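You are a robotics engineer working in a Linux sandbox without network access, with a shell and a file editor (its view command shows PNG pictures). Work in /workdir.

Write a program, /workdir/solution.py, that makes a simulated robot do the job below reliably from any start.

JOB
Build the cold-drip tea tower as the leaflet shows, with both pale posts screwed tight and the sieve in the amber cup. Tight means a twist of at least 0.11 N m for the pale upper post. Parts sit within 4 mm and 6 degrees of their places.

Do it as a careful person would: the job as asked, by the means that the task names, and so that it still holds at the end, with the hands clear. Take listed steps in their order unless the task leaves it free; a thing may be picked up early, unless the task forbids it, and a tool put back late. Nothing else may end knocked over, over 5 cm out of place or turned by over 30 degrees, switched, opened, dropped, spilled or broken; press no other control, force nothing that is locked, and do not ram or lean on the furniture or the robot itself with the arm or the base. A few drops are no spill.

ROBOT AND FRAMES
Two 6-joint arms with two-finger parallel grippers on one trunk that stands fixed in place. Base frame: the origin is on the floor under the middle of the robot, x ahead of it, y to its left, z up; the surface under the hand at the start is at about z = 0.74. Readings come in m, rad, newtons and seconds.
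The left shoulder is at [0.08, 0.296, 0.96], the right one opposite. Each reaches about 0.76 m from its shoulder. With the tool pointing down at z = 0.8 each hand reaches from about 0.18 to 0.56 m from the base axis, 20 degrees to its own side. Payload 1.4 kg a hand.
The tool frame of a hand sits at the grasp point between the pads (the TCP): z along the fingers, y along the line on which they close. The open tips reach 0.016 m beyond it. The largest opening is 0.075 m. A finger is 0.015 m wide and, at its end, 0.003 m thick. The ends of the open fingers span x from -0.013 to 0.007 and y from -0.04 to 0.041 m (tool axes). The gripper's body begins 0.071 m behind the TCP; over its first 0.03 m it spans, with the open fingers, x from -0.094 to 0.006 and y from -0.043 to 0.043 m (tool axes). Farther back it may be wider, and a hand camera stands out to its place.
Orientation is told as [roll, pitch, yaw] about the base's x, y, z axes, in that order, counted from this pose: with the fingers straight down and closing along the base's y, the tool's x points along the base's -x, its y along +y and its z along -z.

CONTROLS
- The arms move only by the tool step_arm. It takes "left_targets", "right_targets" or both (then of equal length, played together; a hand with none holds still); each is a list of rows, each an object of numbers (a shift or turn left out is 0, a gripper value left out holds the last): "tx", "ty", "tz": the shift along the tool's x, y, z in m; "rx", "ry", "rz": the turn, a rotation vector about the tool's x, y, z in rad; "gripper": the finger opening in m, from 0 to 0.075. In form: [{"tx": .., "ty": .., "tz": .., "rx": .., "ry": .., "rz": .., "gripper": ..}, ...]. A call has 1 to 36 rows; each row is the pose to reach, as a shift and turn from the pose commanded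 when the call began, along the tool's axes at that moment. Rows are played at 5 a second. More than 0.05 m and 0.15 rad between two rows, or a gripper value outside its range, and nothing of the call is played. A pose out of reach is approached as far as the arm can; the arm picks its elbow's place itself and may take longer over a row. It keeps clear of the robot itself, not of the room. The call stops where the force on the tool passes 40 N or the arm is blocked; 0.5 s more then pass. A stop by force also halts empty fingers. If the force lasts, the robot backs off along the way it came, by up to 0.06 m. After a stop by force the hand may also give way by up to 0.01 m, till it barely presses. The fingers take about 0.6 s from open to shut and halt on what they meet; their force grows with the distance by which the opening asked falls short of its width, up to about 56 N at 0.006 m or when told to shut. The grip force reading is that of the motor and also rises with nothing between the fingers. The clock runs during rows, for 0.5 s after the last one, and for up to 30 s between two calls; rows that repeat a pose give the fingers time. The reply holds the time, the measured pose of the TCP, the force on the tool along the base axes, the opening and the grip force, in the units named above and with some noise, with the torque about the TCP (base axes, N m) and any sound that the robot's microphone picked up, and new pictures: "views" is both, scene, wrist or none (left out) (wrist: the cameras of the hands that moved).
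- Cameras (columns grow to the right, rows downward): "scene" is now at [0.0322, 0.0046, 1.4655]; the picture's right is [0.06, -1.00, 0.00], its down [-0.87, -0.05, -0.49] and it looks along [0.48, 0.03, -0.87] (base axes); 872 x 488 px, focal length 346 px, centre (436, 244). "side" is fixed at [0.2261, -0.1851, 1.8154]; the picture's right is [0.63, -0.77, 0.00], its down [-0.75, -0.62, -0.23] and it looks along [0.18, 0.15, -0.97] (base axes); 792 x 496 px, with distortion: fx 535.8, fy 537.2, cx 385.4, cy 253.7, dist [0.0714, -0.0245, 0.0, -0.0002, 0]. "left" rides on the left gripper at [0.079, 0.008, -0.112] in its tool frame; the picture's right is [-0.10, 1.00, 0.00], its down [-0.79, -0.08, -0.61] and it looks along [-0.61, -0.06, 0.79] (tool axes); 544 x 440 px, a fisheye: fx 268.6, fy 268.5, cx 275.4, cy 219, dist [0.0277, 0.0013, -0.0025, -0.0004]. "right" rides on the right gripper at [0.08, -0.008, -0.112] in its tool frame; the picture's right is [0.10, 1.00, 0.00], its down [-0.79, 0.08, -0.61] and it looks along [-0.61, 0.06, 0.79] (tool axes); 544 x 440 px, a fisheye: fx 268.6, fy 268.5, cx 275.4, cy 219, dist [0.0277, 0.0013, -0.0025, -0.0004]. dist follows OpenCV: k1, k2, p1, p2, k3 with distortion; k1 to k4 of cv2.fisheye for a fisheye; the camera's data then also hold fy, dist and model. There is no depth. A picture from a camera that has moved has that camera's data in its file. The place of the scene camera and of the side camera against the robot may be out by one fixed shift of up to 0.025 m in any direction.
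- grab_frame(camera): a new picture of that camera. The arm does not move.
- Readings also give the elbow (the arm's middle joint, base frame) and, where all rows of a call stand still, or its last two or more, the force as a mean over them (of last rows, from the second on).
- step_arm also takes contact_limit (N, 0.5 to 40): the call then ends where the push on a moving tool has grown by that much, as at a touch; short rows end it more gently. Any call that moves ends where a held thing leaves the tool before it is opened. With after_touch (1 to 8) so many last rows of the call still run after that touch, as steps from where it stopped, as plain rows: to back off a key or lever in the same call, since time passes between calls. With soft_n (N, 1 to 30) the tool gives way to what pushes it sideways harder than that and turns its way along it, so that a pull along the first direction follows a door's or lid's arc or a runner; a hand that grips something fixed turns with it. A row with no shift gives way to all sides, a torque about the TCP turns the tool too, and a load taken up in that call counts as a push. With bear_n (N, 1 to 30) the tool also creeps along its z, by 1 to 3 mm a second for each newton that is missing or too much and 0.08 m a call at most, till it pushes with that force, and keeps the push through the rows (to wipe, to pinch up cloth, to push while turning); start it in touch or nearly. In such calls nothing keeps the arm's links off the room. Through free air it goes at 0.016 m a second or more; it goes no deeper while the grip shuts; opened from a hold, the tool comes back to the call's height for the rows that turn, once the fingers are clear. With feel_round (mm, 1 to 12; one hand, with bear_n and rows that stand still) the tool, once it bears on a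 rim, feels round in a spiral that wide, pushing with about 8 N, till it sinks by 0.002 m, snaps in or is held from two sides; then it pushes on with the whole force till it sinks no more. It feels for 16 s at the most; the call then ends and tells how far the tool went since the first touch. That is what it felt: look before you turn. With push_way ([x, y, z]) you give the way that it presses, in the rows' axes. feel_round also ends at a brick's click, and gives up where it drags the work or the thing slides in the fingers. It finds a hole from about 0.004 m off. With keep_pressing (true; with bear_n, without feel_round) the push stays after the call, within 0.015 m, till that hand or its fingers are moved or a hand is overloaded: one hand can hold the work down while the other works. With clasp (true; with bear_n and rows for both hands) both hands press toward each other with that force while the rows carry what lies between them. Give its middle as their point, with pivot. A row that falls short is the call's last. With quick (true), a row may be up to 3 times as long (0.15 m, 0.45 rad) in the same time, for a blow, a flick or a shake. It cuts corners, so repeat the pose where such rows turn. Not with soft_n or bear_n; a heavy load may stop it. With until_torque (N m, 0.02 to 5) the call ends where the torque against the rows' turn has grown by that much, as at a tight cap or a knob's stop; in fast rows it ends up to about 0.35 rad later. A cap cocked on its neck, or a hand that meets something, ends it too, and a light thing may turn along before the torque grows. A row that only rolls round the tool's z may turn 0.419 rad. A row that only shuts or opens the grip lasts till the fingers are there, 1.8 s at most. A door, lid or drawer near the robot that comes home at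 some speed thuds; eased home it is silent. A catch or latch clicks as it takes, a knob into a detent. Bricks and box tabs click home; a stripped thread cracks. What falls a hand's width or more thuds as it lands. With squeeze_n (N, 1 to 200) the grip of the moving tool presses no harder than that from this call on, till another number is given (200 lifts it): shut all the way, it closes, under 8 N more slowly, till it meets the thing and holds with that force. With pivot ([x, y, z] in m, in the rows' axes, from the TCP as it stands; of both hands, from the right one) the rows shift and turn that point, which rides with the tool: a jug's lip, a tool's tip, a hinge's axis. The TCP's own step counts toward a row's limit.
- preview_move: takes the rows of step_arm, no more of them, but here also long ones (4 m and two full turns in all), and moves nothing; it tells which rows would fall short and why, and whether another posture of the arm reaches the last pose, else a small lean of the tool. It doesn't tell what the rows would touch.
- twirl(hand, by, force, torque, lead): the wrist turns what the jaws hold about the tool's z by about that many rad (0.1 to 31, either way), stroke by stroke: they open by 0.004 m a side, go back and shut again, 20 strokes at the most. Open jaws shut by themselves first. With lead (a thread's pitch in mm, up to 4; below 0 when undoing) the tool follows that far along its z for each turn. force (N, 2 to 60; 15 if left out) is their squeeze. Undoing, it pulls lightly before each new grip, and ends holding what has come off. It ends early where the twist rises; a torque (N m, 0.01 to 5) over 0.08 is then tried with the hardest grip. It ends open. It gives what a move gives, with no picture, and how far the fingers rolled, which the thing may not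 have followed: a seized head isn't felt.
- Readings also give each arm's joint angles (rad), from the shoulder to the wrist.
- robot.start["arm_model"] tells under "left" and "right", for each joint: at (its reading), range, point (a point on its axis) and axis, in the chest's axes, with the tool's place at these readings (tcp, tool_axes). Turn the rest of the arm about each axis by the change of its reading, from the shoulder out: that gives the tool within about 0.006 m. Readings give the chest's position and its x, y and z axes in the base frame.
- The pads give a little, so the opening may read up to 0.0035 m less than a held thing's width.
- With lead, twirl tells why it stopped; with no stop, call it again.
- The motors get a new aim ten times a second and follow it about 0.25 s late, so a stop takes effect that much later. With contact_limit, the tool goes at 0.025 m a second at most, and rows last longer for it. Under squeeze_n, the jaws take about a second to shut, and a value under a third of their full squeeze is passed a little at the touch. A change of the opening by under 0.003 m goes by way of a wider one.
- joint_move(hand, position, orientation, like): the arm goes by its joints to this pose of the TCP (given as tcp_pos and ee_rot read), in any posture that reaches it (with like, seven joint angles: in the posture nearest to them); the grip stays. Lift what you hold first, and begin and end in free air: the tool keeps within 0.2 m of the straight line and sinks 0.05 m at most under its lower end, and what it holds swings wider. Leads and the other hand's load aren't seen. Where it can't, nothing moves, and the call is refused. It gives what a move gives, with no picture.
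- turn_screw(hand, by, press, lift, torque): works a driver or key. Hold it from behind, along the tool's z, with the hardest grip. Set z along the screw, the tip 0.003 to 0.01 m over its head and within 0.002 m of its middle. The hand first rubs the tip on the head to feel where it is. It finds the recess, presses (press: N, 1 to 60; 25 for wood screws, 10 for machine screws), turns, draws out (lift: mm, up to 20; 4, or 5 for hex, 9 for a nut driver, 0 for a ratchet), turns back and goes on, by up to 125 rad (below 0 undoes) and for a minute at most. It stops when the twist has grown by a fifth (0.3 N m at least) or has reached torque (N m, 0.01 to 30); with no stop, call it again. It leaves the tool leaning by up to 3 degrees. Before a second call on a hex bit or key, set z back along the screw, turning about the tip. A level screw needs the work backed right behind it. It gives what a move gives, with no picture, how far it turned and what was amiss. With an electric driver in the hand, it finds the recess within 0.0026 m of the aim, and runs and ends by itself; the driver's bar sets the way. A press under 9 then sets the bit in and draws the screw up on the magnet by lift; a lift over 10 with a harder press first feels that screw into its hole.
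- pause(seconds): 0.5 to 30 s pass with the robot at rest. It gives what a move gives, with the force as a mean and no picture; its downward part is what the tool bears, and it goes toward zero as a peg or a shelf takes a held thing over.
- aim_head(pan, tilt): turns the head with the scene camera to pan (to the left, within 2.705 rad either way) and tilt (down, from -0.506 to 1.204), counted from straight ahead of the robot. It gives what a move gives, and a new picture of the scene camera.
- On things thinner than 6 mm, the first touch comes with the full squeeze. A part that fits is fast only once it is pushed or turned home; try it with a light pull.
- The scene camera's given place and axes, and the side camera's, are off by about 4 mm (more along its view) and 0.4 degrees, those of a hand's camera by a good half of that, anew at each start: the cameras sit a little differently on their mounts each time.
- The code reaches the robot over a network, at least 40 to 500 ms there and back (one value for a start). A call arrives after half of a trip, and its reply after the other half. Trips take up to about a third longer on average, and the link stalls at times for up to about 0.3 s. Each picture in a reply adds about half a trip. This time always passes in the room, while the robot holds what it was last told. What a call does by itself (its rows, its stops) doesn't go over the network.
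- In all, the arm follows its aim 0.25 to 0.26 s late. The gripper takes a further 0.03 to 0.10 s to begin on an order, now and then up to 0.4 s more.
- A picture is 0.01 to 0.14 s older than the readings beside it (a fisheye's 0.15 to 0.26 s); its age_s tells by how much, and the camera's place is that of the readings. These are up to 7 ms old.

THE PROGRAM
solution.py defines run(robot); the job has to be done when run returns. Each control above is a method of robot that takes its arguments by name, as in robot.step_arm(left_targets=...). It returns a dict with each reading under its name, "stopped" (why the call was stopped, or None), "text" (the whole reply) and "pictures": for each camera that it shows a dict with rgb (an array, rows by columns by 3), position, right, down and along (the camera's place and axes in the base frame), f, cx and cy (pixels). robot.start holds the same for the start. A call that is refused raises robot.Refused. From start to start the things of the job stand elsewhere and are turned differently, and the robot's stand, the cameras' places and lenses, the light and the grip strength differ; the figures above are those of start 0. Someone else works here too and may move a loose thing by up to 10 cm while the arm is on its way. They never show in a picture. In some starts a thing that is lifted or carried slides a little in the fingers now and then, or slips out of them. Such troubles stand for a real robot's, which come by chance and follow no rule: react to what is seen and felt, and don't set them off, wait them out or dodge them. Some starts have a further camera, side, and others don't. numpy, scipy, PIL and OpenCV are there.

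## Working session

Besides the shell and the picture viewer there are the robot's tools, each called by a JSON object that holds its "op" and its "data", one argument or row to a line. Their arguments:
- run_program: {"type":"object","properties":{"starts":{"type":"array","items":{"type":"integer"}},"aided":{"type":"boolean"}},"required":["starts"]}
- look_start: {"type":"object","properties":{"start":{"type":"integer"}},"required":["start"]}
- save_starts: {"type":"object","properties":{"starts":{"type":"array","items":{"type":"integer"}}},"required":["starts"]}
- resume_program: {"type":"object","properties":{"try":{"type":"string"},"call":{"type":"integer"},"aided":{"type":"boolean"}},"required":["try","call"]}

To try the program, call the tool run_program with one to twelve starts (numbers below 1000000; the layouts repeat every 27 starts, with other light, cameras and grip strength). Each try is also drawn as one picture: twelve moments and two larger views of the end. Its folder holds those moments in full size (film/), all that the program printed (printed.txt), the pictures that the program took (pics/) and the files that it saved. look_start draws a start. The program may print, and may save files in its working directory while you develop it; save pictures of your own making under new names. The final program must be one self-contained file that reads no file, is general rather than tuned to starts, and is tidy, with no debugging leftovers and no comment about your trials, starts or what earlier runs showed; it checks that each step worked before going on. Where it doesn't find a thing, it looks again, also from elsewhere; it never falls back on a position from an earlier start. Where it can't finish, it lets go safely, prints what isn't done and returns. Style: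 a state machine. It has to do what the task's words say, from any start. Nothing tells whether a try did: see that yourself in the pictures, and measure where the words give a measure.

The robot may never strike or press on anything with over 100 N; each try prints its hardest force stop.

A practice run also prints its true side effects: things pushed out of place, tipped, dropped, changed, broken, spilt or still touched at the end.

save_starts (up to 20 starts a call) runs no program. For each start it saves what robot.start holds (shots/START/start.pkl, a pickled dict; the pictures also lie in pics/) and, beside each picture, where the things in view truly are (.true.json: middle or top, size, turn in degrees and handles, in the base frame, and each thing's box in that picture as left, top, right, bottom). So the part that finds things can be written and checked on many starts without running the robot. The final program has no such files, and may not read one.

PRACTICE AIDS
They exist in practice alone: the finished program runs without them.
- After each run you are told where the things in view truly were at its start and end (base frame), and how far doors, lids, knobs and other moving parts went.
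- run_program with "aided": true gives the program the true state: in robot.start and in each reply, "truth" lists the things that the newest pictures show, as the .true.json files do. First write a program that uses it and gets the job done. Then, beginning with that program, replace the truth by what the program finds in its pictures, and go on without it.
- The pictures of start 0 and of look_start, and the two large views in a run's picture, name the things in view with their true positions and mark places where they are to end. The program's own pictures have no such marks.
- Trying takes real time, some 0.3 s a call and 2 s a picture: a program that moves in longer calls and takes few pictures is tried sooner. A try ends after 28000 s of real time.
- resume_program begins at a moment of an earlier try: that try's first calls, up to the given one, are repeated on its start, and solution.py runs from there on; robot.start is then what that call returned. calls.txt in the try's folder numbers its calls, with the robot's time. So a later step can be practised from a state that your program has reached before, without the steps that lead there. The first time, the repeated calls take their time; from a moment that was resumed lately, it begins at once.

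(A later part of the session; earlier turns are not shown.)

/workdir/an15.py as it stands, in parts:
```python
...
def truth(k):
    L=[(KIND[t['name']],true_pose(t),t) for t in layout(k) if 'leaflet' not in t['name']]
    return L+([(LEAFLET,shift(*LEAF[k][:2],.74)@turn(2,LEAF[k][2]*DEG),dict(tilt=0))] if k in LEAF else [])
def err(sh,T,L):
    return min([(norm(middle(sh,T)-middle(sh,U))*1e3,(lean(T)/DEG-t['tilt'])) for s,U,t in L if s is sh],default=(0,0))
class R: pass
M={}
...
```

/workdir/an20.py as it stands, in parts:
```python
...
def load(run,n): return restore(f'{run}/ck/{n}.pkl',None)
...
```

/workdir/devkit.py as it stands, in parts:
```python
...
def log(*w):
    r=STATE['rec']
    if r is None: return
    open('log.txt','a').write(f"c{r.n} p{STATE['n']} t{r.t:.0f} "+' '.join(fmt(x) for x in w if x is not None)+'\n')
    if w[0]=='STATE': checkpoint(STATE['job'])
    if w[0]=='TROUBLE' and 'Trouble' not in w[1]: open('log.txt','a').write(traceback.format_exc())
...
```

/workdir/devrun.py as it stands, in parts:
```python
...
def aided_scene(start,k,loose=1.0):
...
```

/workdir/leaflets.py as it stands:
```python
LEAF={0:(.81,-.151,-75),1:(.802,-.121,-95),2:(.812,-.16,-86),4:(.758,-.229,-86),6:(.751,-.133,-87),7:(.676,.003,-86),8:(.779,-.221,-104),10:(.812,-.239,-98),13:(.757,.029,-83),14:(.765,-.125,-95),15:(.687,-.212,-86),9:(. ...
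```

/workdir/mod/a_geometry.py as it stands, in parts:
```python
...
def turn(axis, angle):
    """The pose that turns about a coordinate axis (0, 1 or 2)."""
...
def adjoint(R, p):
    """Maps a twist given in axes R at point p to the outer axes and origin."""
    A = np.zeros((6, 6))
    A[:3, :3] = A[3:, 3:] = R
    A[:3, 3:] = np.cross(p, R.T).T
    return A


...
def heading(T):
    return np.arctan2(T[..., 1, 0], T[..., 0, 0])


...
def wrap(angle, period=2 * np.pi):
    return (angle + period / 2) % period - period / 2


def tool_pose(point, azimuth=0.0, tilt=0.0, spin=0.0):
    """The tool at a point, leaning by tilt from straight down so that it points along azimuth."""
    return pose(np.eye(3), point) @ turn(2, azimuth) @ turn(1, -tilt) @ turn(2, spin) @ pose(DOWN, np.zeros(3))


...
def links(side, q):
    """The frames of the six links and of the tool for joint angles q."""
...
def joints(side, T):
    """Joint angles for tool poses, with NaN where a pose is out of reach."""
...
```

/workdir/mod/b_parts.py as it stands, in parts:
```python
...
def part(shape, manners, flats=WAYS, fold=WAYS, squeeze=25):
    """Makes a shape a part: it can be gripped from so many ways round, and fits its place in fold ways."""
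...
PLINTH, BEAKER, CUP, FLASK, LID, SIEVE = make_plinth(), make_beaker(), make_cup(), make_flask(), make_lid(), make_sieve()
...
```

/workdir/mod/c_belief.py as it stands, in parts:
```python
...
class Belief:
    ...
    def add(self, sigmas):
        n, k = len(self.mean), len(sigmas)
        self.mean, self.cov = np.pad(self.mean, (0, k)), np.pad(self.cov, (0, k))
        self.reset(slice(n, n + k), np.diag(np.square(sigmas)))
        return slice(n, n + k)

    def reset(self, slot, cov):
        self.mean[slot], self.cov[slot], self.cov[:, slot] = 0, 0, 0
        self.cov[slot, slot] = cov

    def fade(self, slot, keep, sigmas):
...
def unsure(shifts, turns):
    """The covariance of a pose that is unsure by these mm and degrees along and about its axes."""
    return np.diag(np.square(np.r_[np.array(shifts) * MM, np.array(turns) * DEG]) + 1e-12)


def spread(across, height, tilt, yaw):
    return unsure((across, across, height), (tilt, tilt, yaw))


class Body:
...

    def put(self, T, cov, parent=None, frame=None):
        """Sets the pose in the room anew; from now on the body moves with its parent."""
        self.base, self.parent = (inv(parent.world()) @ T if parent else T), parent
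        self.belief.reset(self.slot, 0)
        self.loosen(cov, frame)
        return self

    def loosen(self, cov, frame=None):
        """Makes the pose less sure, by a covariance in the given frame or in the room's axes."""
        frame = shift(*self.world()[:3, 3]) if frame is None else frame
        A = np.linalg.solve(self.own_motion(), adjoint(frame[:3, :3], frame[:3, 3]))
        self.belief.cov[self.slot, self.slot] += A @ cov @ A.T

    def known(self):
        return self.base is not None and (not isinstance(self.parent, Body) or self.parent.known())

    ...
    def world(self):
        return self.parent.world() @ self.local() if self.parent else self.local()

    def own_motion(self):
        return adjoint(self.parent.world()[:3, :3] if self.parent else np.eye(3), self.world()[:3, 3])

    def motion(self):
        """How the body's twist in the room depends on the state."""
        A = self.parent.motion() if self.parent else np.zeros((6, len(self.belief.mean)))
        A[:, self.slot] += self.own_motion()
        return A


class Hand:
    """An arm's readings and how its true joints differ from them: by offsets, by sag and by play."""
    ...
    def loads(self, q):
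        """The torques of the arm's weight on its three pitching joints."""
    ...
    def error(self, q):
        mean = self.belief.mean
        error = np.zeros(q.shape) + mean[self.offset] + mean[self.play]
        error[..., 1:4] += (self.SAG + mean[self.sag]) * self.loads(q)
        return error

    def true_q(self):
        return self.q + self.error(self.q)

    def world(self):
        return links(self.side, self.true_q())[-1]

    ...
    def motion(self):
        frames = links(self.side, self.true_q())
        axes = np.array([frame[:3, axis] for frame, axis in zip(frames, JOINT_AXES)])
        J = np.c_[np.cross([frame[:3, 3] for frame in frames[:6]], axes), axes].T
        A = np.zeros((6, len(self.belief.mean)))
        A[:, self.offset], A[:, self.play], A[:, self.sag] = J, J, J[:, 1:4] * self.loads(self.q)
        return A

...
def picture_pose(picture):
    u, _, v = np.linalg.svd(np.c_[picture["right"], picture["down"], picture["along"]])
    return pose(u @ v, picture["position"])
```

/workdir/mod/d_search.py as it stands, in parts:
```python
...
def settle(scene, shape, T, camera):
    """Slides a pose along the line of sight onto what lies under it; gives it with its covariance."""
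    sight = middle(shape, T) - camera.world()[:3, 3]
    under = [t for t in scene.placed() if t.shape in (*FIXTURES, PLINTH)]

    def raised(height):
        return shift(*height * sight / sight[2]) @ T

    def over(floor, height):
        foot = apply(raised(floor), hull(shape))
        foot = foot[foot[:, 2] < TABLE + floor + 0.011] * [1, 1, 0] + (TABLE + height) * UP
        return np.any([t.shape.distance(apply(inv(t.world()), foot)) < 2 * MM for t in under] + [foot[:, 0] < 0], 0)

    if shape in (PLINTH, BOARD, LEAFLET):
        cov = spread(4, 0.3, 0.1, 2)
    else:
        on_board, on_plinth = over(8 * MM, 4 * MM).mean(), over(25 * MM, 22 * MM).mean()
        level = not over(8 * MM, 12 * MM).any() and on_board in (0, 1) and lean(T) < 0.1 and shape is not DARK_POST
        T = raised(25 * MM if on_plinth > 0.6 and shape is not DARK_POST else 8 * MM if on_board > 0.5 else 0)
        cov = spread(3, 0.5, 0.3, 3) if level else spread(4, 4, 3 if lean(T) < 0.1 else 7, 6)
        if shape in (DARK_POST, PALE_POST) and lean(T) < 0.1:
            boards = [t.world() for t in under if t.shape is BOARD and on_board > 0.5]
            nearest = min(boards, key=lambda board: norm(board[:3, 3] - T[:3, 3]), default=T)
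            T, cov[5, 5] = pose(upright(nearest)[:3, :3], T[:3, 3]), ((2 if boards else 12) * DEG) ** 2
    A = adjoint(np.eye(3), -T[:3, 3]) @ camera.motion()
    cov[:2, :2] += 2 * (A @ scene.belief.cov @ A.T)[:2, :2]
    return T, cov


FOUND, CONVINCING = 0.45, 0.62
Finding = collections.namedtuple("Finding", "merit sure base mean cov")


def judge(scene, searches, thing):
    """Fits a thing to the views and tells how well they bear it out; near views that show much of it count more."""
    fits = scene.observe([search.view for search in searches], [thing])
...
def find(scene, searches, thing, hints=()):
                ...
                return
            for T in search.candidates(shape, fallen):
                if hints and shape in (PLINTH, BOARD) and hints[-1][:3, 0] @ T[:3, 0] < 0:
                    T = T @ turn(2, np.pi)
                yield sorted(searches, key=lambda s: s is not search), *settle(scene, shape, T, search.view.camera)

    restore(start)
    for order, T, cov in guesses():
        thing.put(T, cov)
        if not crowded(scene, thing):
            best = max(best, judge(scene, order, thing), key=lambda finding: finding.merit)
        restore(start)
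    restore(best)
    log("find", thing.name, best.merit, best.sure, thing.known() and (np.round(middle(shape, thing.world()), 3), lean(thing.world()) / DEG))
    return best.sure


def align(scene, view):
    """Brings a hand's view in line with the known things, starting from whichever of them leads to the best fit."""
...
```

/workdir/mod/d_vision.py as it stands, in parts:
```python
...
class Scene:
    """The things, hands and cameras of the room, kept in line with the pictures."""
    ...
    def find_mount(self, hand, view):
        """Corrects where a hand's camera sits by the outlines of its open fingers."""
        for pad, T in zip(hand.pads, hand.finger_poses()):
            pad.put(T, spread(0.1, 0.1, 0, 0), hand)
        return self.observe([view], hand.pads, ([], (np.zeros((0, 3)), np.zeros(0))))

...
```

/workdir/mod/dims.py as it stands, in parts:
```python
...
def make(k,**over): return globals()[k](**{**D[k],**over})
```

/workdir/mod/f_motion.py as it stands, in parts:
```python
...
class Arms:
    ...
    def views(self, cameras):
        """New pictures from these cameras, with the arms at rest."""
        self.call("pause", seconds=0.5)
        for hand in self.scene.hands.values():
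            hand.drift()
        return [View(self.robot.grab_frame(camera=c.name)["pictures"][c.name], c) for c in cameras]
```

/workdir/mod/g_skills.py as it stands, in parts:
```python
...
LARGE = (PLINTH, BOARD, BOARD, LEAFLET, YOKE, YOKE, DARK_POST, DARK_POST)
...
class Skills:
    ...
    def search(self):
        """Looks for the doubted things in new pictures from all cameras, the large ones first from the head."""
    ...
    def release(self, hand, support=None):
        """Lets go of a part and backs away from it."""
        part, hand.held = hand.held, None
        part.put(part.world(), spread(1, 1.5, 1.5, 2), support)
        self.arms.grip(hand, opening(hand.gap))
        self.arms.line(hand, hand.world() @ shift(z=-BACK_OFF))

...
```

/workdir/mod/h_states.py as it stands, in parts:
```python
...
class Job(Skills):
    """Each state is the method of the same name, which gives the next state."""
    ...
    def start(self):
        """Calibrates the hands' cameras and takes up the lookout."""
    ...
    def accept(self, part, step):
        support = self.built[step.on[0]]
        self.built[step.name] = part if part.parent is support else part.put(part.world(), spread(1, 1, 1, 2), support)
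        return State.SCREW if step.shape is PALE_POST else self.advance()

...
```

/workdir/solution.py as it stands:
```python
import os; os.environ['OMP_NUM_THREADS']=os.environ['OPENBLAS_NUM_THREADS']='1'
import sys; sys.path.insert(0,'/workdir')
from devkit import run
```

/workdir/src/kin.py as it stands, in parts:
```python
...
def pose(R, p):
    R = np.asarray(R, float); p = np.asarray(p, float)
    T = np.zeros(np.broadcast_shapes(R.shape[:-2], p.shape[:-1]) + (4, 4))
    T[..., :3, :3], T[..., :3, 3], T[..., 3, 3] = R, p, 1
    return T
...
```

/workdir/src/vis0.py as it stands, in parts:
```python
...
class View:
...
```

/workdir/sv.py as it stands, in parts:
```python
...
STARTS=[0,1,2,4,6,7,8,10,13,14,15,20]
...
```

```bash
cd /workdir; cp -r mod mod_1230; python3 - <<'E'
import re
def sub(f,a,b):
    s=open(f).read(); assert s.count(a)==1,(f,a,s.count(a)); open(f,'w').write(s.replace(a,b))
f='mod/c_belief.py'
sub(f,'''        self.reset(slice(n, n + k), np.diag(np.square(sigmas)))
        return slice(n, n + k)

    def reset(self, slot, cov):
        self.mean[slot], self.cov[slot], self.cov[:, slot] = 0, 0, 0
        self.cov[slot, slot] = cov
''','''        self.cov[n:, n:] = np.diag(np.square(sigmas))
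        return slice(n, n + k)

    def derive(self, slot, G):
        """Sets a part of the state to zero, with an error that is G times the error of the whole state."""
        self.mean[slot] = 0
        self.cov[slot] = G @ self.cov
        self.cov[:, slot] = self.cov @ G.T
''')
sub(f,'''    def put(self, T, cov, parent=None, frame=None):
        """Sets the pose in the room anew; from now on the body moves with its parent."""
        self.base, self.parent = (inv(parent.world()) @ T if parent else T), parent
        self.belief.reset(self.slot, 0)
        self.loosen(cov, frame)
        return self
''','''    def put(self, T, cov, parent=None, frame=None, motion=None):
        """Sets the pose in the room anew; from now on the body moves with its parent.

        Besides cov, the pose has the errors of the parent or else those that a motion tells.
        """
        self.base, self.parent = (inv(parent.world()) @ T if parent else T), parent
        self.belief.mean[self.slot] = 0
        shared = parent.motion() if parent else np.zeros((6, len(self.belief.mean)))
        self.belief.derive(self.slot, np.linalg.solve(self.own_motion(), (shared if motion is None else motion) - shared))
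        self.loosen(cov, frame)
        return self

    def attach(self, parent):
        """Lets the body move with another parent, or with none, from where it is."""
        return self.put(self.world(), np.zeros((6, 6)), parent, motion=self.motion())
''')
sub(f,'''        """Sets a part of the state to zero, with an error that is G times the error of the whole state."""
        self.mean[slot] = 0
''','''        """Makes the error of a part of the state G times the error of the whole."""
''')
f='mod/d_search.py'
sub(f,'''    A = adjoint(np.eye(3), -T[:3, 3]) @ camera.motion()
    cov[:2, :2] += 2 * (A @ scene.belief.cov @ A.T)[:2, :2]
    return T, cov
''','''    return T, cov


def sliding(camera, T):
    """How a thing that a camera sees on the table slides and turns with the camera's errors."""
    sight, slide = T[:3, 3] - camera.world()[:3, 3], np.diag([1.0, 1, 0, 0, 0, 1])
    slide[:2, 2] = -sight[:2] / min(sight[2], -0.03)
    return adjoint(np.eye(3), T[:3, 3]) @ slide @ adjoint(np.eye(3), -T[:3, 3]) @ camera.motion()
''')
sub(f,'''        thing.put(T, cov)
''','''        thing.put(T, cov, motion=sliding(order[0].view.camera, T))
''')
sub('mod/g_skills.py','''        part.put(part.world(), spread(1, 1.5, 1.5, 2), support)
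''','''        part.attach(support).loosen(spread(1, 1.5, 1.5, 2))
''')
sub('mod/h_states.py','''        support = self.built[step.on[0]]
        self.built[step.name] = part if part.parent is support else part.put(part.world(), spread(1, 1, 1, 2), support)
''','''        self.built[step.name] = part.attach(self.built[step.on[0]])
''')
E
cat > an22.py <<'E'
import os; os.environ['OMP_NUM_THREADS']=os.environ['OPENBLAS_NUM_THREADS']='1'
exec(open('an15.py').read().split('for k in [STARTS')[0])
for k in [STARTS[int(a)] for a in sys.argv[1:]]:
    t0=time.time(); D=pickle.load(open(f'runs/020_start{k}/data.pkl','rb')); r=R(); r.start=D['start']; job=Job(r); sc=job.scene; L=truth(k)
    job.arms.call=lambda *a,**kw:dict(pictures=dict(scene=D['shots'][0]['pic'])); job.park=lambda h:0; job.start()
    job.arms.views=lambda c:views(D,sc,0); job.search(); line=''
    for t in sc.things[:-1]:
        e=err(t.shape,t.world(),L) if t.known() else (99,0)
        line+=' %s%s%s%2.0f'%('!!' if e[0]>(30 if t.shape in LARGE else 20) or abs(e[1])>15 else '',t.name[:2],'?' if t in job.doubted else '',M.get(t,0)*100)
    p=sc.things[0]; U=[U for s,U,t in L if s is PLINTH][0]; A=adjoint(np.eye(3),-p.world()[:3,3])@p.motion(); S=np.sqrt(np.diag(A@sc.belief.cov@A.T))
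    print('%2d'%k,line,'t%.0f'%(time.time()-t0),'err',((p.world()[:2,3]-U[:2,3])/MM).round(1),'%.1f'%(wrap(heading(p.world())-heading(U),np.pi)/DEG),'sig',(S[:2]/MM).round(1),'%.1f'%(S[5]/DEG),flush=True)
E
(python3 an22.py 0 1 2 3 4 5 > tmp/a.txt 2>&1 &  python3 an22.py 6 7 8 9 10 11 > tmp/b.txt 2>&1; wait); cat tmp/a.txt tmp/b.txt
```

```text
 0  pl75 bo77 bo76 le82 yo80 yo77 da69 da67 ra 0 st 0 bl?62 am67 pa68 pa67 be66 si79 li?58 t73 err [-6.5  0.6] 0.0 sig [2.8 3.3] 0.4
 1  pl73 bo77 bo66 le70 yo77 yo65 da68 da78 ra 0 st 0 bl63 am65 pa68 pa69 be?61 si70 li?55 t37 err [-7.7  7.1] 0.5 sig [2.6 3.3] 0.4
 2  pl79 bo81 bo77 le79 yo81 yo79 da69 da67 ra 0 st 0 bl?61 am62 pa70 pa70 be68 si77 li?52 t34 err [ 0.2 -0.8] -0.1 sig [3.  3.2] 0.3
 4  pl77 bo88 bo79 le78 yo81 yo79 da70 da67 ra 0 st 0 bl?59 am65 pa73 pa71 be66 si81 li?61 t41 err [0.2 2.4] 0.3 sig [3. 3.] 0.3
 6  pl73 bo83 bo73 le77 yo76 yo69 da64 da64 ra 0 st 0 bl66 am70 pa76 pa71 be68 si81 li70 t29 err [ 5.8 -9.1] 0.3 sig [2.5 3. ] 0.3
 7  pl72 bo83 bo62 le78 yo69 yo66 da64 da78 ra 0 st 0 bl?63 am65 pa73 pa73 be70 si75 li63 t47 err [-6.2 -0.6] -0.2 sig [3.  2.8] 0.3
 8  pl74 bo80 bo77 le78 yo78 yo77 da67 da65 ra 0 st 0 bl63 am65 pa70 pa73 be?60 si83 li?59 t78 err [-0.7  2.4] -0.0 sig [3.  3.5] 0.4
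10  pl73 bo84 bo76 le80 yo81 yo78 da69 da67 ra 0 st 0 bl?51 am65 pa74 pa67 be72 si70 li63 t33 err [-0.  -1.4] -0.1 sig [3.  3.5] 0.4
13  pl77 bo83 bo75 le82 yo81 yo81 da65 da63 ra 0 st 0 bl66 am64 pa72 pa73 be69 si82 li67 t26 err [-11.7   5. ] 0.0 sig [2.9 3. ] 0.3
14  pl74 bo77 bo72 le77 yo75 yo68 da65 da80 ra 0 st 0 bl?66 am62 pa75 pa74 be74 si81 !!li?49 t36 err [3.9 3.6] 0.4 sig [2.6 2.9] 0.3
15  pl80 bo87 bo80 le83 yo84 yo76 da70 da67 ra 0 st 0 bl?58 am68 pa71 pa74 be?59 si82 li62 t43 err [ 5.8 -3.1] 0.2 sig [2.8 3.1] 0.3
20  pl76 bo77 bo69 le80 yo79 yo79 da69 da67 ra 0 st 0 bl67 am66 pa74 pa73 be68 si80 li66 t35 err [-3.2  4.2] -0.0 sig [2.9 3.6] 0.4
```

```bash
cd /workdir; cat sv.py; cat > an23.py <<'E'
import os; os.environ['OMP_NUM_THREADS']=os.environ['OPENBLAS_NUM_THREADS']='1'
exec(open('an15.py').read().split('for k in [STARTS')[0])
Hand.OFFSET=np.array([2,2,2,2.5,2.5,4])*DEG
for k in [STARTS[int(a)] for a in sys.argv[1:]]:
    D=pickle.load(open(f'runs/020_start{k}/data.pkl','rb')); sc=aided_scene(D['start'],k); sc.things=[t for t in sc.things if t.shape is not LEAFLET]
    for h in sc.hands.values(): sc.find_mount(h,View(D['start']['pictures'][h.side],h.camera))
    sc.head.put(picture_pose(D['shots'][0]['pic']),spread(14,14,.5,.5))
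    tags=sorted(set(s['tag'] for s in D['shots']),key=str)
    for n in range(3):
        try: V=views(D,sc,n)
        except Exception as e: break
        for v in V: align(sc,v)
    b=sc.belief
    print('%2d'%k,n,' | '.join(' '.join('%4.1f'%v for v in b.mean[h.offset]/DEG)+' cam '+' '.join('%4.1f'%v for v in b.mean[h.camera.slot][:3]/MM) for h in sc.hands.values()),'head',(b.mean[sc.head.slot][:3]/MM).round(),flush=True)
print(np.sqrt(np.diag(b.cov)[h.offset])/DEG)
E
(python3 an23.py 0 1 2 3 4 5 > tmp/a.txt 2>&1 &  python3 an23.py 6 7 8 9 10 11 > tmp/b.txt 2>&1; wait); cat tmp/a.txt tmp/b.txt
```

```text
# offline survey data
from devrun import *
from leaflets import LEAF
STARTS=[0,1,2,4,6,7,8,10,13,14,15,20]
def load(k,aided=True):
    D=pickle.load(open(f'runs/020_start{k}/data.pkl','rb'))
    sc=aided_scene(D['start'],k) if aided else Scene(D['start'])
    for h,hand in sc.hands.items(): sc.find_mount(hand,View(D['start']['pictures'][h],hand.camera))
    sc.head.put(picture_pose(D['shots'][0]['pic']),spread(14,14,.5,.5))
    if aided and k in LEAF: named(sc,'leaflet')[0].put(shift(*LEAF[k][:2],.74)@turn(2,LEAF[k][2]*DEG),spread(1,.1,.1,.5))
    return D,sc
def views(D,sc,tag):
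    S=[s for s in D['shots'] if s['tag']==tag]
    for h in sc.hands.values(): h.note(S[0]['r']); h.drift()
    return [View(s['pic'],sc.head if s['cam']=='scene' else sc.hands[s['cam']].camera) for s in S]
 0 2  1.0 -0.2 -0.8  0.8 -1.2  1.3 cam -0.5  1.4 -1.1 | -0.9  0.6 -1.4  1.5  1.9  1.4 cam  1.0  0.8 -2.7 head [-1. -9.  8.]
 1 2  0.4 -0.0 -0.7  0.7 -0.8 -1.8 cam -1.0  0.7  4.5 | -0.2  1.6 -1.8  2.9  0.3 -1.0 cam -0.5  1.9 -0.0 head [-16. -15.  -2.]
 2 2 -0.3 -1.3 -0.4 -0.3  1.6  0.6 cam  1.4  3.7 -0.8 | -0.1  1.0 -2.3  1.9 -0.2  1.2 cam -1.6 -0.3  0.9 head [-1. 16.  0.]
 4 2 -0.2  0.5 -1.4  1.5  0.4 -1.0 cam  5.6  1.4 -3.4 | -0.3  0.6 -1.5  1.6  1.0  2.8 cam -1.4  1.2 -0.5 head [-18.  -5.   3.]
 6 2  1.8 -0.1 -0.9  0.2 -3.1  1.9 cam  1.2  0.1  2.0 | -0.6 -2.1  0.3 -2.7 -0.3  2.6 cam -2.1  1.6 -1.3 head [15.  3. -1.]
 7 2 -2.1  4.1 -2.9  3.0 -0.6  6.2 cam -1.4 -0.9 -1.8 |  1.1 -0.3 -1.1  1.2 -2.6  1.1 cam  2.7  1.4 -0.5 head [-13. -22.   3.]
[0.15 0.28 0.65 0.42 0.3  0.28]
 8 2 -0.2 -0.4 -0.6  0.1  0.7 -1.4 cam  0.4  0.9 -2.8 | -0.9  1.4 -2.1  2.9  0.9 -5.2 cam -1.2  1.1 -0.8 head [ -9. -10.   3.]
10 2  0.6  0.3 -1.4  1.4 -0.5  0.7 cam  1.7 -0.5 -2.2 | -0.0  0.7 -1.5  2.3  0.9  2.5 cam -3.0  1.6  1.1 head [-16. -12.  -4.]
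13 2  0.4  1.8 -1.9  1.9 -0.8  1.6 cam  0.0  0.3  2.7 | -0.0  0.5 -0.9  0.0 -0.7  0.9 cam  2.9  0.2  1.0 head [-15. -13.   6.]
14 2 -1.3 -0.6 -1.1  1.2  3.0 -1.3 cam  1.5  0.5  1.0 | -2.3 -3.9  0.9 -2.7  2.3  1.2 cam  3.2 -1.2 -3.3 head [-10. -10.  -2.]
15 2 -0.3  0.5 -1.6  1.6  1.0  0.7 cam -0.1 -1.6  1.7 | -1.6 -2.3 -0.2 -1.0 -0.9 -0.5 cam -1.3 -0.1 -0.2 head [-10. -15.  -2.]
20 2 -1.0  0.1 -0.8  1.2  2.4 -1.3 cam  3.7  3.1 -7.1 | -0.4  1.6 -2.0  3.8  0.5 -2.9 cam -2.4  4.0  4.3 head [-1. 15. -3.]
[0.14 0.28 0.65 0.43 0.3  0.28]
```

```bash
cd /workdir; cat >> an23.py <<'E'
E
sed -i 's/^print(np.sqrt.*//' an23.py; cat >> an23.py <<'E'
    pickle.dump([(h.side,b.mean[h.offset],b.mean[h.sag],joints(h.side,pose(Rotation.from_euler('xyz',D['start'][h.side+'_ee_rot']).as_matrix()@DOWN,D['start'][h.side+'_tcp_pos'])),h.loads) for h in sc.hands.values()] and [(h.side,b.mean[h.offset],b.mean[h.sag],D['start'][h.side+'_tcp_pos'],D['start'][h.side+'_ee_rot']) for h in sc.hands.values()],open(f'tmp/off{k}.pkl','wb'))
E
(python3 an23.py 0 1 2 3 4 5 > tmp/a.txt 2>&1 &  python3 an23.py 6 7 8 9 10 11 > tmp/b.txt 2>&1; wait)
cat > an24.py <<'E'
from sv import *
st=pickle.load(open('shots/0/start.pkl','rb')); sc=Scene(st)
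R=[r for k in STARTS for r in pickle.load(open(f'tmp/off{k}.pkl','rb'))]
def errs(make):
    out=[]
    for side,off,sag,p,e in R:
        h=sc.hands[side]; sc.belief.mean[h.offset]=off; sc.belief.mean[h.sag]=sag
        T=make(side,p,e); q=joints(side,T); U=links(side,q+h.error(q))[-1]
        out.append(np.r_[(U[:3,3]-T[:3,3])/MM*[1,SIDE[side],1],Rotation.from_matrix(U[:3,:3]@T[:3,:3].T).as_rotvec()/DEG])
    return np.array(out)
E=errs(lambda s,p,e:pose(Rotation.from_euler('xyz',e).as_matrix()@DOWN,p)); print('start',E.mean(0),E.std(0))
for x,y,z in itertools.product((.3,.4,.5),(.1,.3),(.8,.95)):
    E=errs(lambda s,p,e:tool_pose((x,y*SIDE[s],z))); print(x,y,z,E.mean(0),E.std(0))
O=np.array([r[1] for r in R])/DEG; print(O.mean(0),O.std(0)); print(np.corrcoef(O.T))
E
python3 an24.py
```

```text
start [-1.31  0.66  1.1   0.09  0.77  0.12] [3.46 4.17 2.5  1.64 1.89 2.41]
0.3 0.1 0.8 [-0.3   1.47  0.21  0.32  0.72  0.12] [5.62 2.77 3.86 1.68 1.82 2.41]
0.3 0.1 0.95 [-0.87  1.85  0.49  0.32  0.79  0.12] [4.31 3.61 3.31 1.69 1.82 2.41]
0.3 0.3 0.8 [-0.47  0.73  1.06  0.21  0.76  0.12] [4.24 4.34 2.54 1.45 2.01 2.41]
0.3 0.3 0.95 [-1.74  0.7   1.44  0.21  0.88  0.12] [3.07 4.36 2.   1.45 2.01 2.41]
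0.4 0.1 0.8 [-1.42  2.23 -0.99  0.3   0.92  0.12] [6.3  3.55 5.12 1.61 1.82 2.41]
0.4 0.1 0.95 [-1.4   2.2  -0.83  0.31  0.95  0.12] [5.04 4.33 4.87 1.61 1.82 2.41]
0.4 0.3 0.8 [-1.69  1.09 -0.16  0.22  0.94  0.12] [4.48 5.1  4.18 1.45 1.94 2.41]
0.4 0.3 0.95 [-2.05  1.07  0.08  0.22  1.    0.12] [3.32 5.13 3.75 1.45 1.94 2.41]
0.5 0.1 0.8 [-3.03  3.03 -2.61  0.29  1.1   0.12] [7.75 4.55 6.52 1.57 1.79 2.41]
numpy/linalg/_linalg.py:2431: RuntimeWarning: invalid value encountered in det
  r = _umath_linalg.det(a, signature=signature)
Traceback (most recent call last):
  File "/workdir/an24.py", line 13, in <module>
    E=errs(lambda s,p,e:tool_pose((x,y*SIDE[s],z))); print(x,y,z,E.mean(0),E.std(0))
  File "/workdir/an24.py", line 9, in errs
    out.append(np.r_[(U[:3,3]-T[:3,3])/MM*[1,SIDE[side],1],Rotation.from_matrix(U[:3,:3]@T[:3,:3].T).as_rotvec()/DEG])
                                                           ~~~~~~~~~~~~~~~~~~~~^^^^^^^^^^^^^^^^^^^^^
  File "scipy/spatial/transform/_rotation.pyx", line 1159, in scipy.spatial.transform._rotation.Rotation.from_matrix
numpy.linalg.LinAlgError: SVD did not converge
```

```bash
cd /workdir; cat > edit.py <<'E'
def sub(f,a,b):
    f='/workdir/mod/'+f+'.py' if '.' not in f else f
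    s=open(f).read(); assert s.count(a)==1,(f,a,s.count(a)); open(f,'w').write(s.replace(a,b))
E
python3 - <<'E'
from edit import sub
sub('a_geometry','''def joints(side, T):''','''def jacobian(side, q):
    """The tool's twist in the room by each joint's turn."""
    frames = links(side, q)[:6]
    axes = np.array([frame[:3, axis] for frame, axis in zip(frames, JOINT_AXES)])
    return np.c_[np.cross([frame[:3, 3] for frame in frames], axes), axes].T


def joints(side, T):''')
f='c_belief'
sub(f,'''    def add(self, sigmas):
        n, k = len(self.mean), len(sigmas)
''','''    def add(self, cov):
        n, k = len(self.mean), len(cov)
''')
sub(f,"self.cov[n:, n:] = np.diag(np.square(sigmas))","self.cov[n:, n:] = cov")
sub(f,"belief.add(np.zeros(6))","belief.add(np.zeros((6, 6)))")
sub(f,'''    OFFSET = np.array([1.2, 1.0, 1.0, 1.5, 1.5, 3.5]) * DEG
''','''    USUAL_PLACE, USUAL_ERROR = np.array([0.33, 0.3, 0.9]), unsure((4.5, 4.5, 3.5), (2, 2.3, 3))
''')
sub(f,'''        self.offset, self.sag, self.play = belief.add(self.OFFSET), belief.add(self.SAG_SIGMA), belief.add(self.PLAY)
''','''        place = self.USUAL_PLACE * [1, SIDE[side], 1]
        usual = joints(side, tool_pose(place))
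        to_joints = np.linalg.inv(adjoint(np.eye(3), -place) @ jacobian(side, usual))
        self.offset = belief.add(to_joints @ self.USUAL_ERROR @ to_joints.T)
        self.sag, self.play = belief.add(np.diag(self.SAG_SIGMA ** 2)), belief.add(np.diag(self.PLAY ** 2))
        self.usual_loads = self.loads(usual)
''')
sub(f,"(self.SAG + mean[self.sag]) * self.loads(q)","(self.SAG + mean[self.sag]) * (self.loads(q) - self.usual_loads)")
sub(f,'''        frames = links(self.side, self.true_q())
        axes = np.array([frame[:3, axis] for frame, axis in zip(frames, JOINT_AXES)])
        J = np.c_[np.cross([frame[:3, 3] for frame in frames[:6]], axes), axes].T
        A = np.zeros((6, len(self.belief.mean)))
        A[:, self.offset], A[:, self.play], A[:, self.sag] = J, J, J[:, 1:4] * self.loads(self.q)
''','''        J, A = jacobian(self.side, self.true_q()), np.zeros((6, len(self.belief.mean)))
        A[:, self.offset], A[:, self.play], A[:, self.sag] = J, J, J[:, 1:4] * (self.loads(self.q) - self.usual_loads)
''')
E
(python3 an22.py 0 1 2 3 4 5 > tmp/a.txt 2>&1 &  python3 an22.py 6 7 8 9 10 11 > tmp/b.txt 2>&1; wait); cat tmp/a.txt tmp/b.txt
```

```text
 0  pl75 bo77 bo76 le82 yo80 yo77 da69 da67 ra 0 st 0 bl?62 am67 pa68 pa68 be66 si78 li?57 t86 err [-1.1 -2. ] 0.3 sig [2.7 3.3] 0.4
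 1  pl73 bo77 bo66 le70 yo77 yo66 da66 da78 ra 0 st 0 bl?61 am?57 pa68 pa70 be?57 si?55 li?52 t48 err [3.3 2.9] 0.4 sig [2.8 3.3] 0.4
 2  pl79 bo81 bo77 le79 yo81 yo79 da69 da67 ra 0 st 0 bl?61 am63 pa70 pa70 be68 si77 li?52 t33 err [ 1.3 -0.4] -0.1 sig [2.7 3.2] 0.3
 4  pl77 bo88 bo79 le78 yo82 yo79 da69 da67 ra 0 st 0 bl?59 am65 pa73 pa72 be67 si82 li?61 t36 err [ 7.6 -5.4] -0.3 sig [2.5 3.1] 0.3
 6  pl73 bo83 bo73 le77 yo76 yo69 da64 da64 ra 0 st 0 bl66 am71 pa76 pa71 be68 si82 li70 t27 err [9.8 6.1] 0.6 sig [2.3 2.6] 0.3
 7  pl72 bo59 bo82 le78 yo69 yo66 da63 da77 ra 0 st 0 bl?58 am65 pa74 pa73 be70 si74 li62 t34 err [-5.7  9.6] -0.3 sig [2.8 3.1] 0.3
 8  pl74 bo80 bo77 le78 yo77 yo78 da68 da65 ra 0 st 0 bl63 am65 pa73 pa71 be?59 si84 li?59 t87 err [ 5.1 -3.5] -0.0 sig [2.7 3.3] 0.4
10  pl73 bo84 bo76 le80 yo81 yo78 da69 da67 ra 0 st 0 bl?50 am65 pa74 pa67 be72 si70 li63 t29 err [ 1.9 -2.1] -0.1 sig [2.6 3.3] 0.4
13  pl77 bo89 bo75 le82 yo81 yo81 da66 da65 ra 0 st 0 bl66 am64 pa72 pa72 be70 si83 li64 t29 err [-0.   6.4] -0.0 sig [2.9 3.1] 0.3
14  pl74 bo77 bo72 le77 yo75 yo68 da65 da79 ra 0 st 0 bl?66 am?62 pa75 pa73 be75 si80 !!li?45 t35 err [3.2 3.5] -0.2 sig [2.6 3.1] 0.3
15  pl80 bo87 bo80 le83 yo84 yo73 da70 da68 ra 0 st 0 bl?58 am68 pa74 pa71 be?59 si83 li?61 t40 err [7.2 3.5] -0.0 sig [2.6 3. ] 0.3
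20  pl76 bo77 bo69 le80 yo79 yo79 da68 da67 ra 0 st 0 bl67 am68 pa73 pa73 be63 si80 li63 t24 err [ 4.3 -6.1] -0.1 sig [2.7 3.3] 0.4
```

```bash
cd /workdir; L(){ grep -v "TRUTH dark\|TRUTH pale\|TRUTH wooden yoke" runs/$1/log.txt | cut -c1-170; }; L 021_start35 | sed -n '/STATE TAKE first pale/,/c294/p' | head -60; echo; L 021_start37 | sed -n '/STATE TAKE first pale/,/STATE SCREW/p' | grep -v "in hand" | head -60
```

```text
c202 p67 t337 STATE TAKE first pale post
c208 p69 t351 approach 0.06 0.845 [-72.9 -1.2 -105.3 mm -0.8 1.0 -0.9 deg]
c211 p70 t356 approach 0.03 0.815 [-2.2 -2.1 -61.1 mm 0.4 0.0 0.2 deg]
c214 p71 t360 approach 0.008 0.889 [-2.9 -0.2 -30.8 mm 0.4 -0.1 0.1 deg]
c220 p72 t368 in hand (0.866 0.827)
c220 p72 t368 held 0.0202 0.866 [-2.1 -0.1 0.1 mm -1.2 -0.4 0.4 deg]
c220 p72 t368 STATE DELIVER first pale post
c225 p74 t381 in hand (0.844 0.803)
c234 p76 t393 above (0.827 0.833) 4 [1.5 -1.3 8.9 mm -0.4 -0.4 0.1 deg]
c235 p76 t394 down 5.5 [-0.2 0.1 6.7 mm 0.0 0.1 0.1 deg] 2.2
c236 p76 t396 down 0.5 [-3.2 2.3 5.6 mm 0.7 0.6 0.0 deg] 4.4
c239 p78 t397 low (yoke r 0.366 0.82) (yoke l 0.244 0.876)
c239 p78 t397 seated (0.678 0.842) [-3.1 3.2 6.6 mm 0.6 0.6 0.0 deg]
c243 p80 t402 in hand (0.803 0.763)
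c252 p82 t414 above (0.843 0.835) 4 [1.1 -0.6 9.9 mm -0.3 -0.2 -0.1 deg]
c253 p82 t416 down 5.5 [1.2 -0.5 5.7 mm -0.4 -0.3 -0.1 deg] 0.6
c254 p82 t417 down 0.5 [-2.8 1.7 5.1 mm 0.5 0.6 0.2 deg] 3.1
c257 p84 t418 low (yoke r 0.403 0.823) (yoke l 0.243 0.876)
c257 p84 t418 seated (0.545 0.822) [-3.2 2.4 6.6 mm 0.4 0.5 0.4 deg]
c261 p86 t423 in hand (0.782 0.741)
c270 p88 t435 above (0.826 0.81) 4 [0.9 -1.8 8.8 mm -0.4 -0.3 0.0 deg]
c271 p88 t436 down 5.5 [0.9 -0.7 5.6 mm -0.3 -0.2 -0.1 deg] 1.7
c272 p88 t438 down 0.5 [-2.5 2.2 4.8 mm 0.5 0.6 -0.0 deg] 4.5
c275 p90 t439 low (yoke r 0.367 0.826) (yoke l 0.244 0.873)
c275 p90 t439 seated (0.722 0.814) [-2.8 2.5 6.8 mm 0.5 0.7 0.1 deg]
c279 p92 t444 in hand (0.775 0.735)
c288 p94 t455 above (0.852 0.809) 4 [1.9 -0.6 8.8 mm -0.4 -0.3 -0.1 deg]
c289 p94 t456 down 5.5 [1.4 -0.5 5.7 mm -0.4 -0.3 -0.1 deg] 0.7
c290 p94 t458 down 0.5 [-2.6 1.6 5.1 mm 0.4 0.5 0.1 deg] 3.6
c293 p96 t459 low (yoke l 0.245 0.873)
c293 p96 t459 seated (0.783 0.808) [-2.5 2.3 6.8 mm 0.5 0.6 0.1 deg]
c294 p96 t462 TROUBLE Trouble('the pale post does not go in')

c200 p69 t352 STATE TAKE first pale post
c204 p70 t362 low (sieve s 0.351 0.688)
c206 p71 t364 approach 0.06 0.822 [-78.1 -0.2 -105.6 mm -1.0 0.0 -0.8 deg]
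c209 p72 t369 approach 0.03 0.838 [-1.0 -2.8 -60.4 mm 0.1 -0.0 -0.3 deg]
c212 p73 t373 approach 0.008 0.889 [-2.7 -0.1 -28.3 mm 0.2 -0.4 0.3 deg]
c218 p74 t382 held 0.0205 0.796 [-2.1 -0.0 0.1 mm -0.2 -0.3 0.6 deg]
c218 p74 t382 STATE DELIVER first pale post
c232 p78 t406 above (0.84 0.836) 4 [-1.3 0.9 8.7 mm 0.3 0.4 -0.1 deg]
c233 p78 t407 down 5.5 [-0.2 1.5 6.7 mm -0.0 0.0 0.0 deg] 1.5
c234 p78 t409 down 0.5 [2.7 -2.3 6.0 mm -0.6 -0.8 -0.0 deg] 3
c237 p80 t410 low (yoke r 0.39 0.834) (yoke l 0.312 0.636)
c237 p80 t410 seated (0.846 0.854) [2.5 -2.9 4.9 mm -0.6 -0.9 -0.4 deg]
c250 p84 t426 above (0.857 0.851) 4 [-1.8 1.3 8.3 mm 0.3 0.5 -0.0 deg]
c251 p84 t428 down 5.5 [-1.1 0.4 5.8 mm 0.1 0.2 -0.1 deg] 1.2
c252 p84 t429 down 0.5 [1.5 -1.0 5.1 mm -0.5 -0.5 -0.1 deg] 2.3
c255 p86 t430 low (yoke r 0.342 0.834) (yoke l 0.272 0.649)
c255 p86 t430 seated (0.801 0.845) [1.0 -2.5 7.1 mm -0.7 -0.8 -0.3 deg]
c268 p90 t446 above (0.884 0.838) 4 [-0.6 1.1 9.7 mm 0.1 0.2 0.0 deg]
c269 p90 t448 down 5.5 [-1.8 1.3 6.5 mm 0.2 0.3 -0.0 deg] 2.1
c270 p90 t449 down 0.5 [2.0 -1.8 6.0 mm -0.4 -0.6 0.1 deg] 3
c273 p92 t451 low (yoke r 0.27 0.834) (yoke l 0.243 0.644)
c273 p92 t451 seated (0.784 0.837) [2.0 -2.7 7.1 mm -0.5 -0.8 0.1 deg]
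c286 p96 t467 above (0.889 0.848) 4 [-0.8 0.8 9.3 mm 0.1 0.4 -0.2 deg]
c287 p96 t468 down 5.5 [-2.3 0.9 5.6 mm 0.3 0.4 -0.1 deg] 1.4
c288 p96 t469 down 0.5 [1.8 -1.9 4.8 mm -0.5 -0.6 0.0 deg] 3.3
c291 p98 t471 low (yoke r 0.285 0.835) (yoke l 0.261 0.641)
c291 p98 t471 seated (0.774 0.852) [2.8 -1.9 6.9 mm -0.5 -0.8 0.1 deg]
c292 p98 t474 TROUBLE Trouble('the pale post does not go in')
c292 p98 t474 STATE RECOVER first pale post
c296 p99 t480 STATE SURVEY first pale post
c296 p99 t480 STATE DELIVER first pale post
c311 p103 t506 above (0.873 0.843) 4 [-1.4 0.9 8.5 mm 0.2 0.3 0.1 deg]
c312 p103 t507 down 5.5 [-0.4 0.7 5.3 mm 0.0 0.1 -0.0 deg] 0.7
c313 p103 t509 down 0.5 [-0.6 0.7 -0.1 mm 0.2 0.1 -0.1 deg] 0.6
c316 p105 t510 seated (0.865 0.815) [-0.0 -0.0 -0.2 mm 0.1 0.0 0.0 deg]
c318 p105 t515 STATE INSPECT first pale post
c321 p107 t516 inspect 0.826 [0.1 -0.2 -0.4 mm -0.2 0.0 -45.4 deg]
c321 p107 t516 STATE SCREW first pale post
```

```bash
cd /workdir; cat > an25.py <<'E'
import sys,glob,re,collections,numpy as np
S=collections.defaultdict(list)
for d in sorted(glob.glob(f'runs/{sys.argv[1]}_*')):
    step=None; cur=None
    for l in open(d+'/log.txt'):
        w=l.split()
        if len(w)<5: continue
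        if w[3]=='STATE': step=' '.join(w[5:]); st=w[4]
        v=re.findall(r'\[(.*?) mm (.*?) deg\]',l)
        if w[3]=='above': cur=dict(k=int(l.split(')')[1].split()[0]),a=np.array(v[0][0].split(),float),st=st)
        if w[3]=='seated' and cur:
            m=np.array(v[0][0].split(),float); cur['s']=m; S[step.split()[-1] if 'post' not in step else ' '.join(step.split()[-2:])].append((d[-2:],cur)); cur=None
for k,R in S.items():
    print(k,len(R),'attempts; k mean %.1f'%np.mean([c['k'] for _,c in R]),'lat rms %.1f'%np.sqrt(np.mean([c['a'][0]**2+c['a'][1]**2 for _,c in R])))
    print('   ',' '.join('%s:%d/%.1f/%s'%(s,c['k'],np.hypot(*c['a'][:2]),'ok' if c['s'][2]<3 else 'X%.0f'%c['s'][2]) for s,c in R if c['st']=='DELIVER'))
E
python3 an25.py 021; grep -l "feel_round" *.py runs/*/solution.py old/* 2>/dev/null; ls runs/*/data.pkl
```

```text
beaker 15 attempts; k mean 2.5 lat rms 1.2
    27:4/1.5/ok 28:1/0.3/ok 34:4/1.8/ok 35:4/1.3/ok 37:2/0.7/ok 40:2/0.7/ok 41:1/0.8/ok 42:0/0.8/ok 45:4/1.6/ok 47:4/1.1/ok 50:4/2.2/ok 53:3/0.9/ok
dark post 33 attempts; k mean 2.2 lat rms 1.2
    27:4/1.9/X16 27:4/1.0/ok 27:4/1.7/ok 28:4/1.8/X16 28:3/0.4/X14 28:4/1.3/X14 28:1/0.5/X14 28:4/2.4/X13 28:4/1.1/X14 28:2/0.9/X6 28:4/1.3/ok 34:0/0.5/ok 34:1/0.1/ok 35:4/1.8/ok 35:4/0.4/ok 37:3/0.8/ok 37:4/1.6/ok 40:0/0.3/X13 40:0/0.7/X12 40:4/1.3/ok 40:0/0.3/ok 41:0/0.3/ok 41:4/1.3/ok 42:3/1.0/ok 42:4/1.7/ok 45:0/0.4/ok 45:0/0.9/ok 47:0/0.9/ok 47:1/0.5/ok 50:4/1.6/ok 50:0/0.2/ok 53:0/1.0/ok 53:0/0.7/ok
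yoke 24 attempts; k mean 1.5 lat rms 0.9
    27:0/0.9/ok 27:4/1.2/ok 28:0/0.6/ok 28:1/0.4/ok 34:1/0.8/ok 34:4/0.8/ok 35:4/1.4/ok 35:0/0.9/ok 37:3/0.8/ok 37:1/0.9/ok 40:3/0.9/ok 40:0/0.6/ok 41:2/0.4/ok 41:4/1.3/ok 42:0/0.3/ok 42:4/1.0/ok 45:0/0.7/ok 47:0/0.6/ok 47:0/0.1/X3 50:0/0.4/ok 53:0/0.9/ok 53:0/0.2/ok
pale post 52 attempts; k mean 3.5 lat rms 1.7
    27:3/0.9/ok 27:4/2.5/X7 27:4/3.2/X3 27:4/2.0/ok 28:4/2.0/ok 28:4/2.6/X4 28:4/1.8/X3 28:4/1.5/ok 34:0/0.7/ok 34:4/1.0/ok 35:4/2.0/X7 35:4/1.3/X7 35:4/2.0/X7 35:4/2.0/X7 35:4/1.1/X4 35:4/2.0/X7 35:4/2.3/X7 35:4/1.5/X7 35:4/2.6/X7 35:4/1.8/X4 35:4/1.2/X6 35:4/1.8/X7 35:4/2.8/X7 35:4/2.1/X7 35:4/2.7/ok 35:4/1.5/X7 35:4/1.7/X7 35:4/1.2/X7 35:4/1.6/X7 35:4/1.7/ok 37:4/1.6/X5 37:4/2.2/X7 37:4/1.3/X7 37:4/1.1/X7 37:4/1.7/ok 37:3/0.8/ok 40:0/0.9/ok 40:3/0.9/ok 41:3/0.6/ok 41:2/0.5/ok 42:4/1.7/ok 42:2/1.0/ok 45:1/0.7/ok 45:4/1.5/ok 47:4/2.5/X8 47:4/1.2/X7 47:4/2.0/ok 47:4/2.0/ok 50:3/0.7/ok 50:3/0.8/ok 53:0/1.0/ok 53:3/0.9/ok
cup 11 attempts; k mean 2.1 lat rms 1.3
    27:4/2.0/ok 28:4/1.7/ok 28:1/0.9/ok 34:0/0.6/ok 35:4/1.8/ok 37:4/2.1/ok 40:2/0.6/ok 41:0/1.0/ok 42:1/0.5/X3 47:3/0.4/ok 53:0/0.7/ok
sieve 10 attempts; k mean 1.5 lat rms 0.7
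    27:1/0.3/X3 28:4/0.3/ok 34:0/0.7/ok 35:0/0.4/ok 37:2/0.6/ok 40:0/0.9/ok 41:4/0.9/ok 42:0/0.9/ok 47:1/0.8/X3 53:3/0.7/ok
flask 13 attempts; k mean 3.1 lat rms 2.1
    27:4/2.7/ok 28:4/2.5/ok 34:4/3.7/X11 34:4/3.3/X10 34:4/1.7/ok 35:4/3.1/ok 37:3/0.9/ok 40:1/0.6/ok 41:4/2.1/ok 42:4/1.4/ok 47:3/0.4/ok 53:1/0.4/ok
lid 11 attempts; k mean 1.5 lat rms 0.8
    27:1/0.5/ok 28:1/0.9/ok 34:0/0.6/ok 35:4/0.4/ok 37:1/0.1/ok 40:2/0.8/ok 41:1/0.6/ok 42:2/0.3/ok 47:1/0.4/X5 47:0/0.3/ok 53:4/1.8/ok
runs/006_start12/data.pkl
runs/006_start17/data.pkl
runs/006_start3/data.pkl
runs/006_start5/data.pkl
runs/007_start3/data.pkl
runs/008_start8/data.pkl
runs/009_start3/data.pkl
runs/009_start8/data.pkl
runs/010_start17/data.pkl
runs/010_start3/data.pkl
runs/010_start9/data.pkl
runs/019_start9/data.pkl
runs/020_start0/data.pkl
runs/020_start1/data.pkl
runs/020_start10/data.pkl
runs/020_start13/data.pkl
runs/020_start14/data.pkl
runs/020_start15/data.pkl
runs/020_start2/data.pkl
runs/020_start20/data.pkl
runs/020_start4/data.pkl
runs/020_start6/data.pkl
runs/020_start7/data.pkl
runs/020_start8/data.pkl
```

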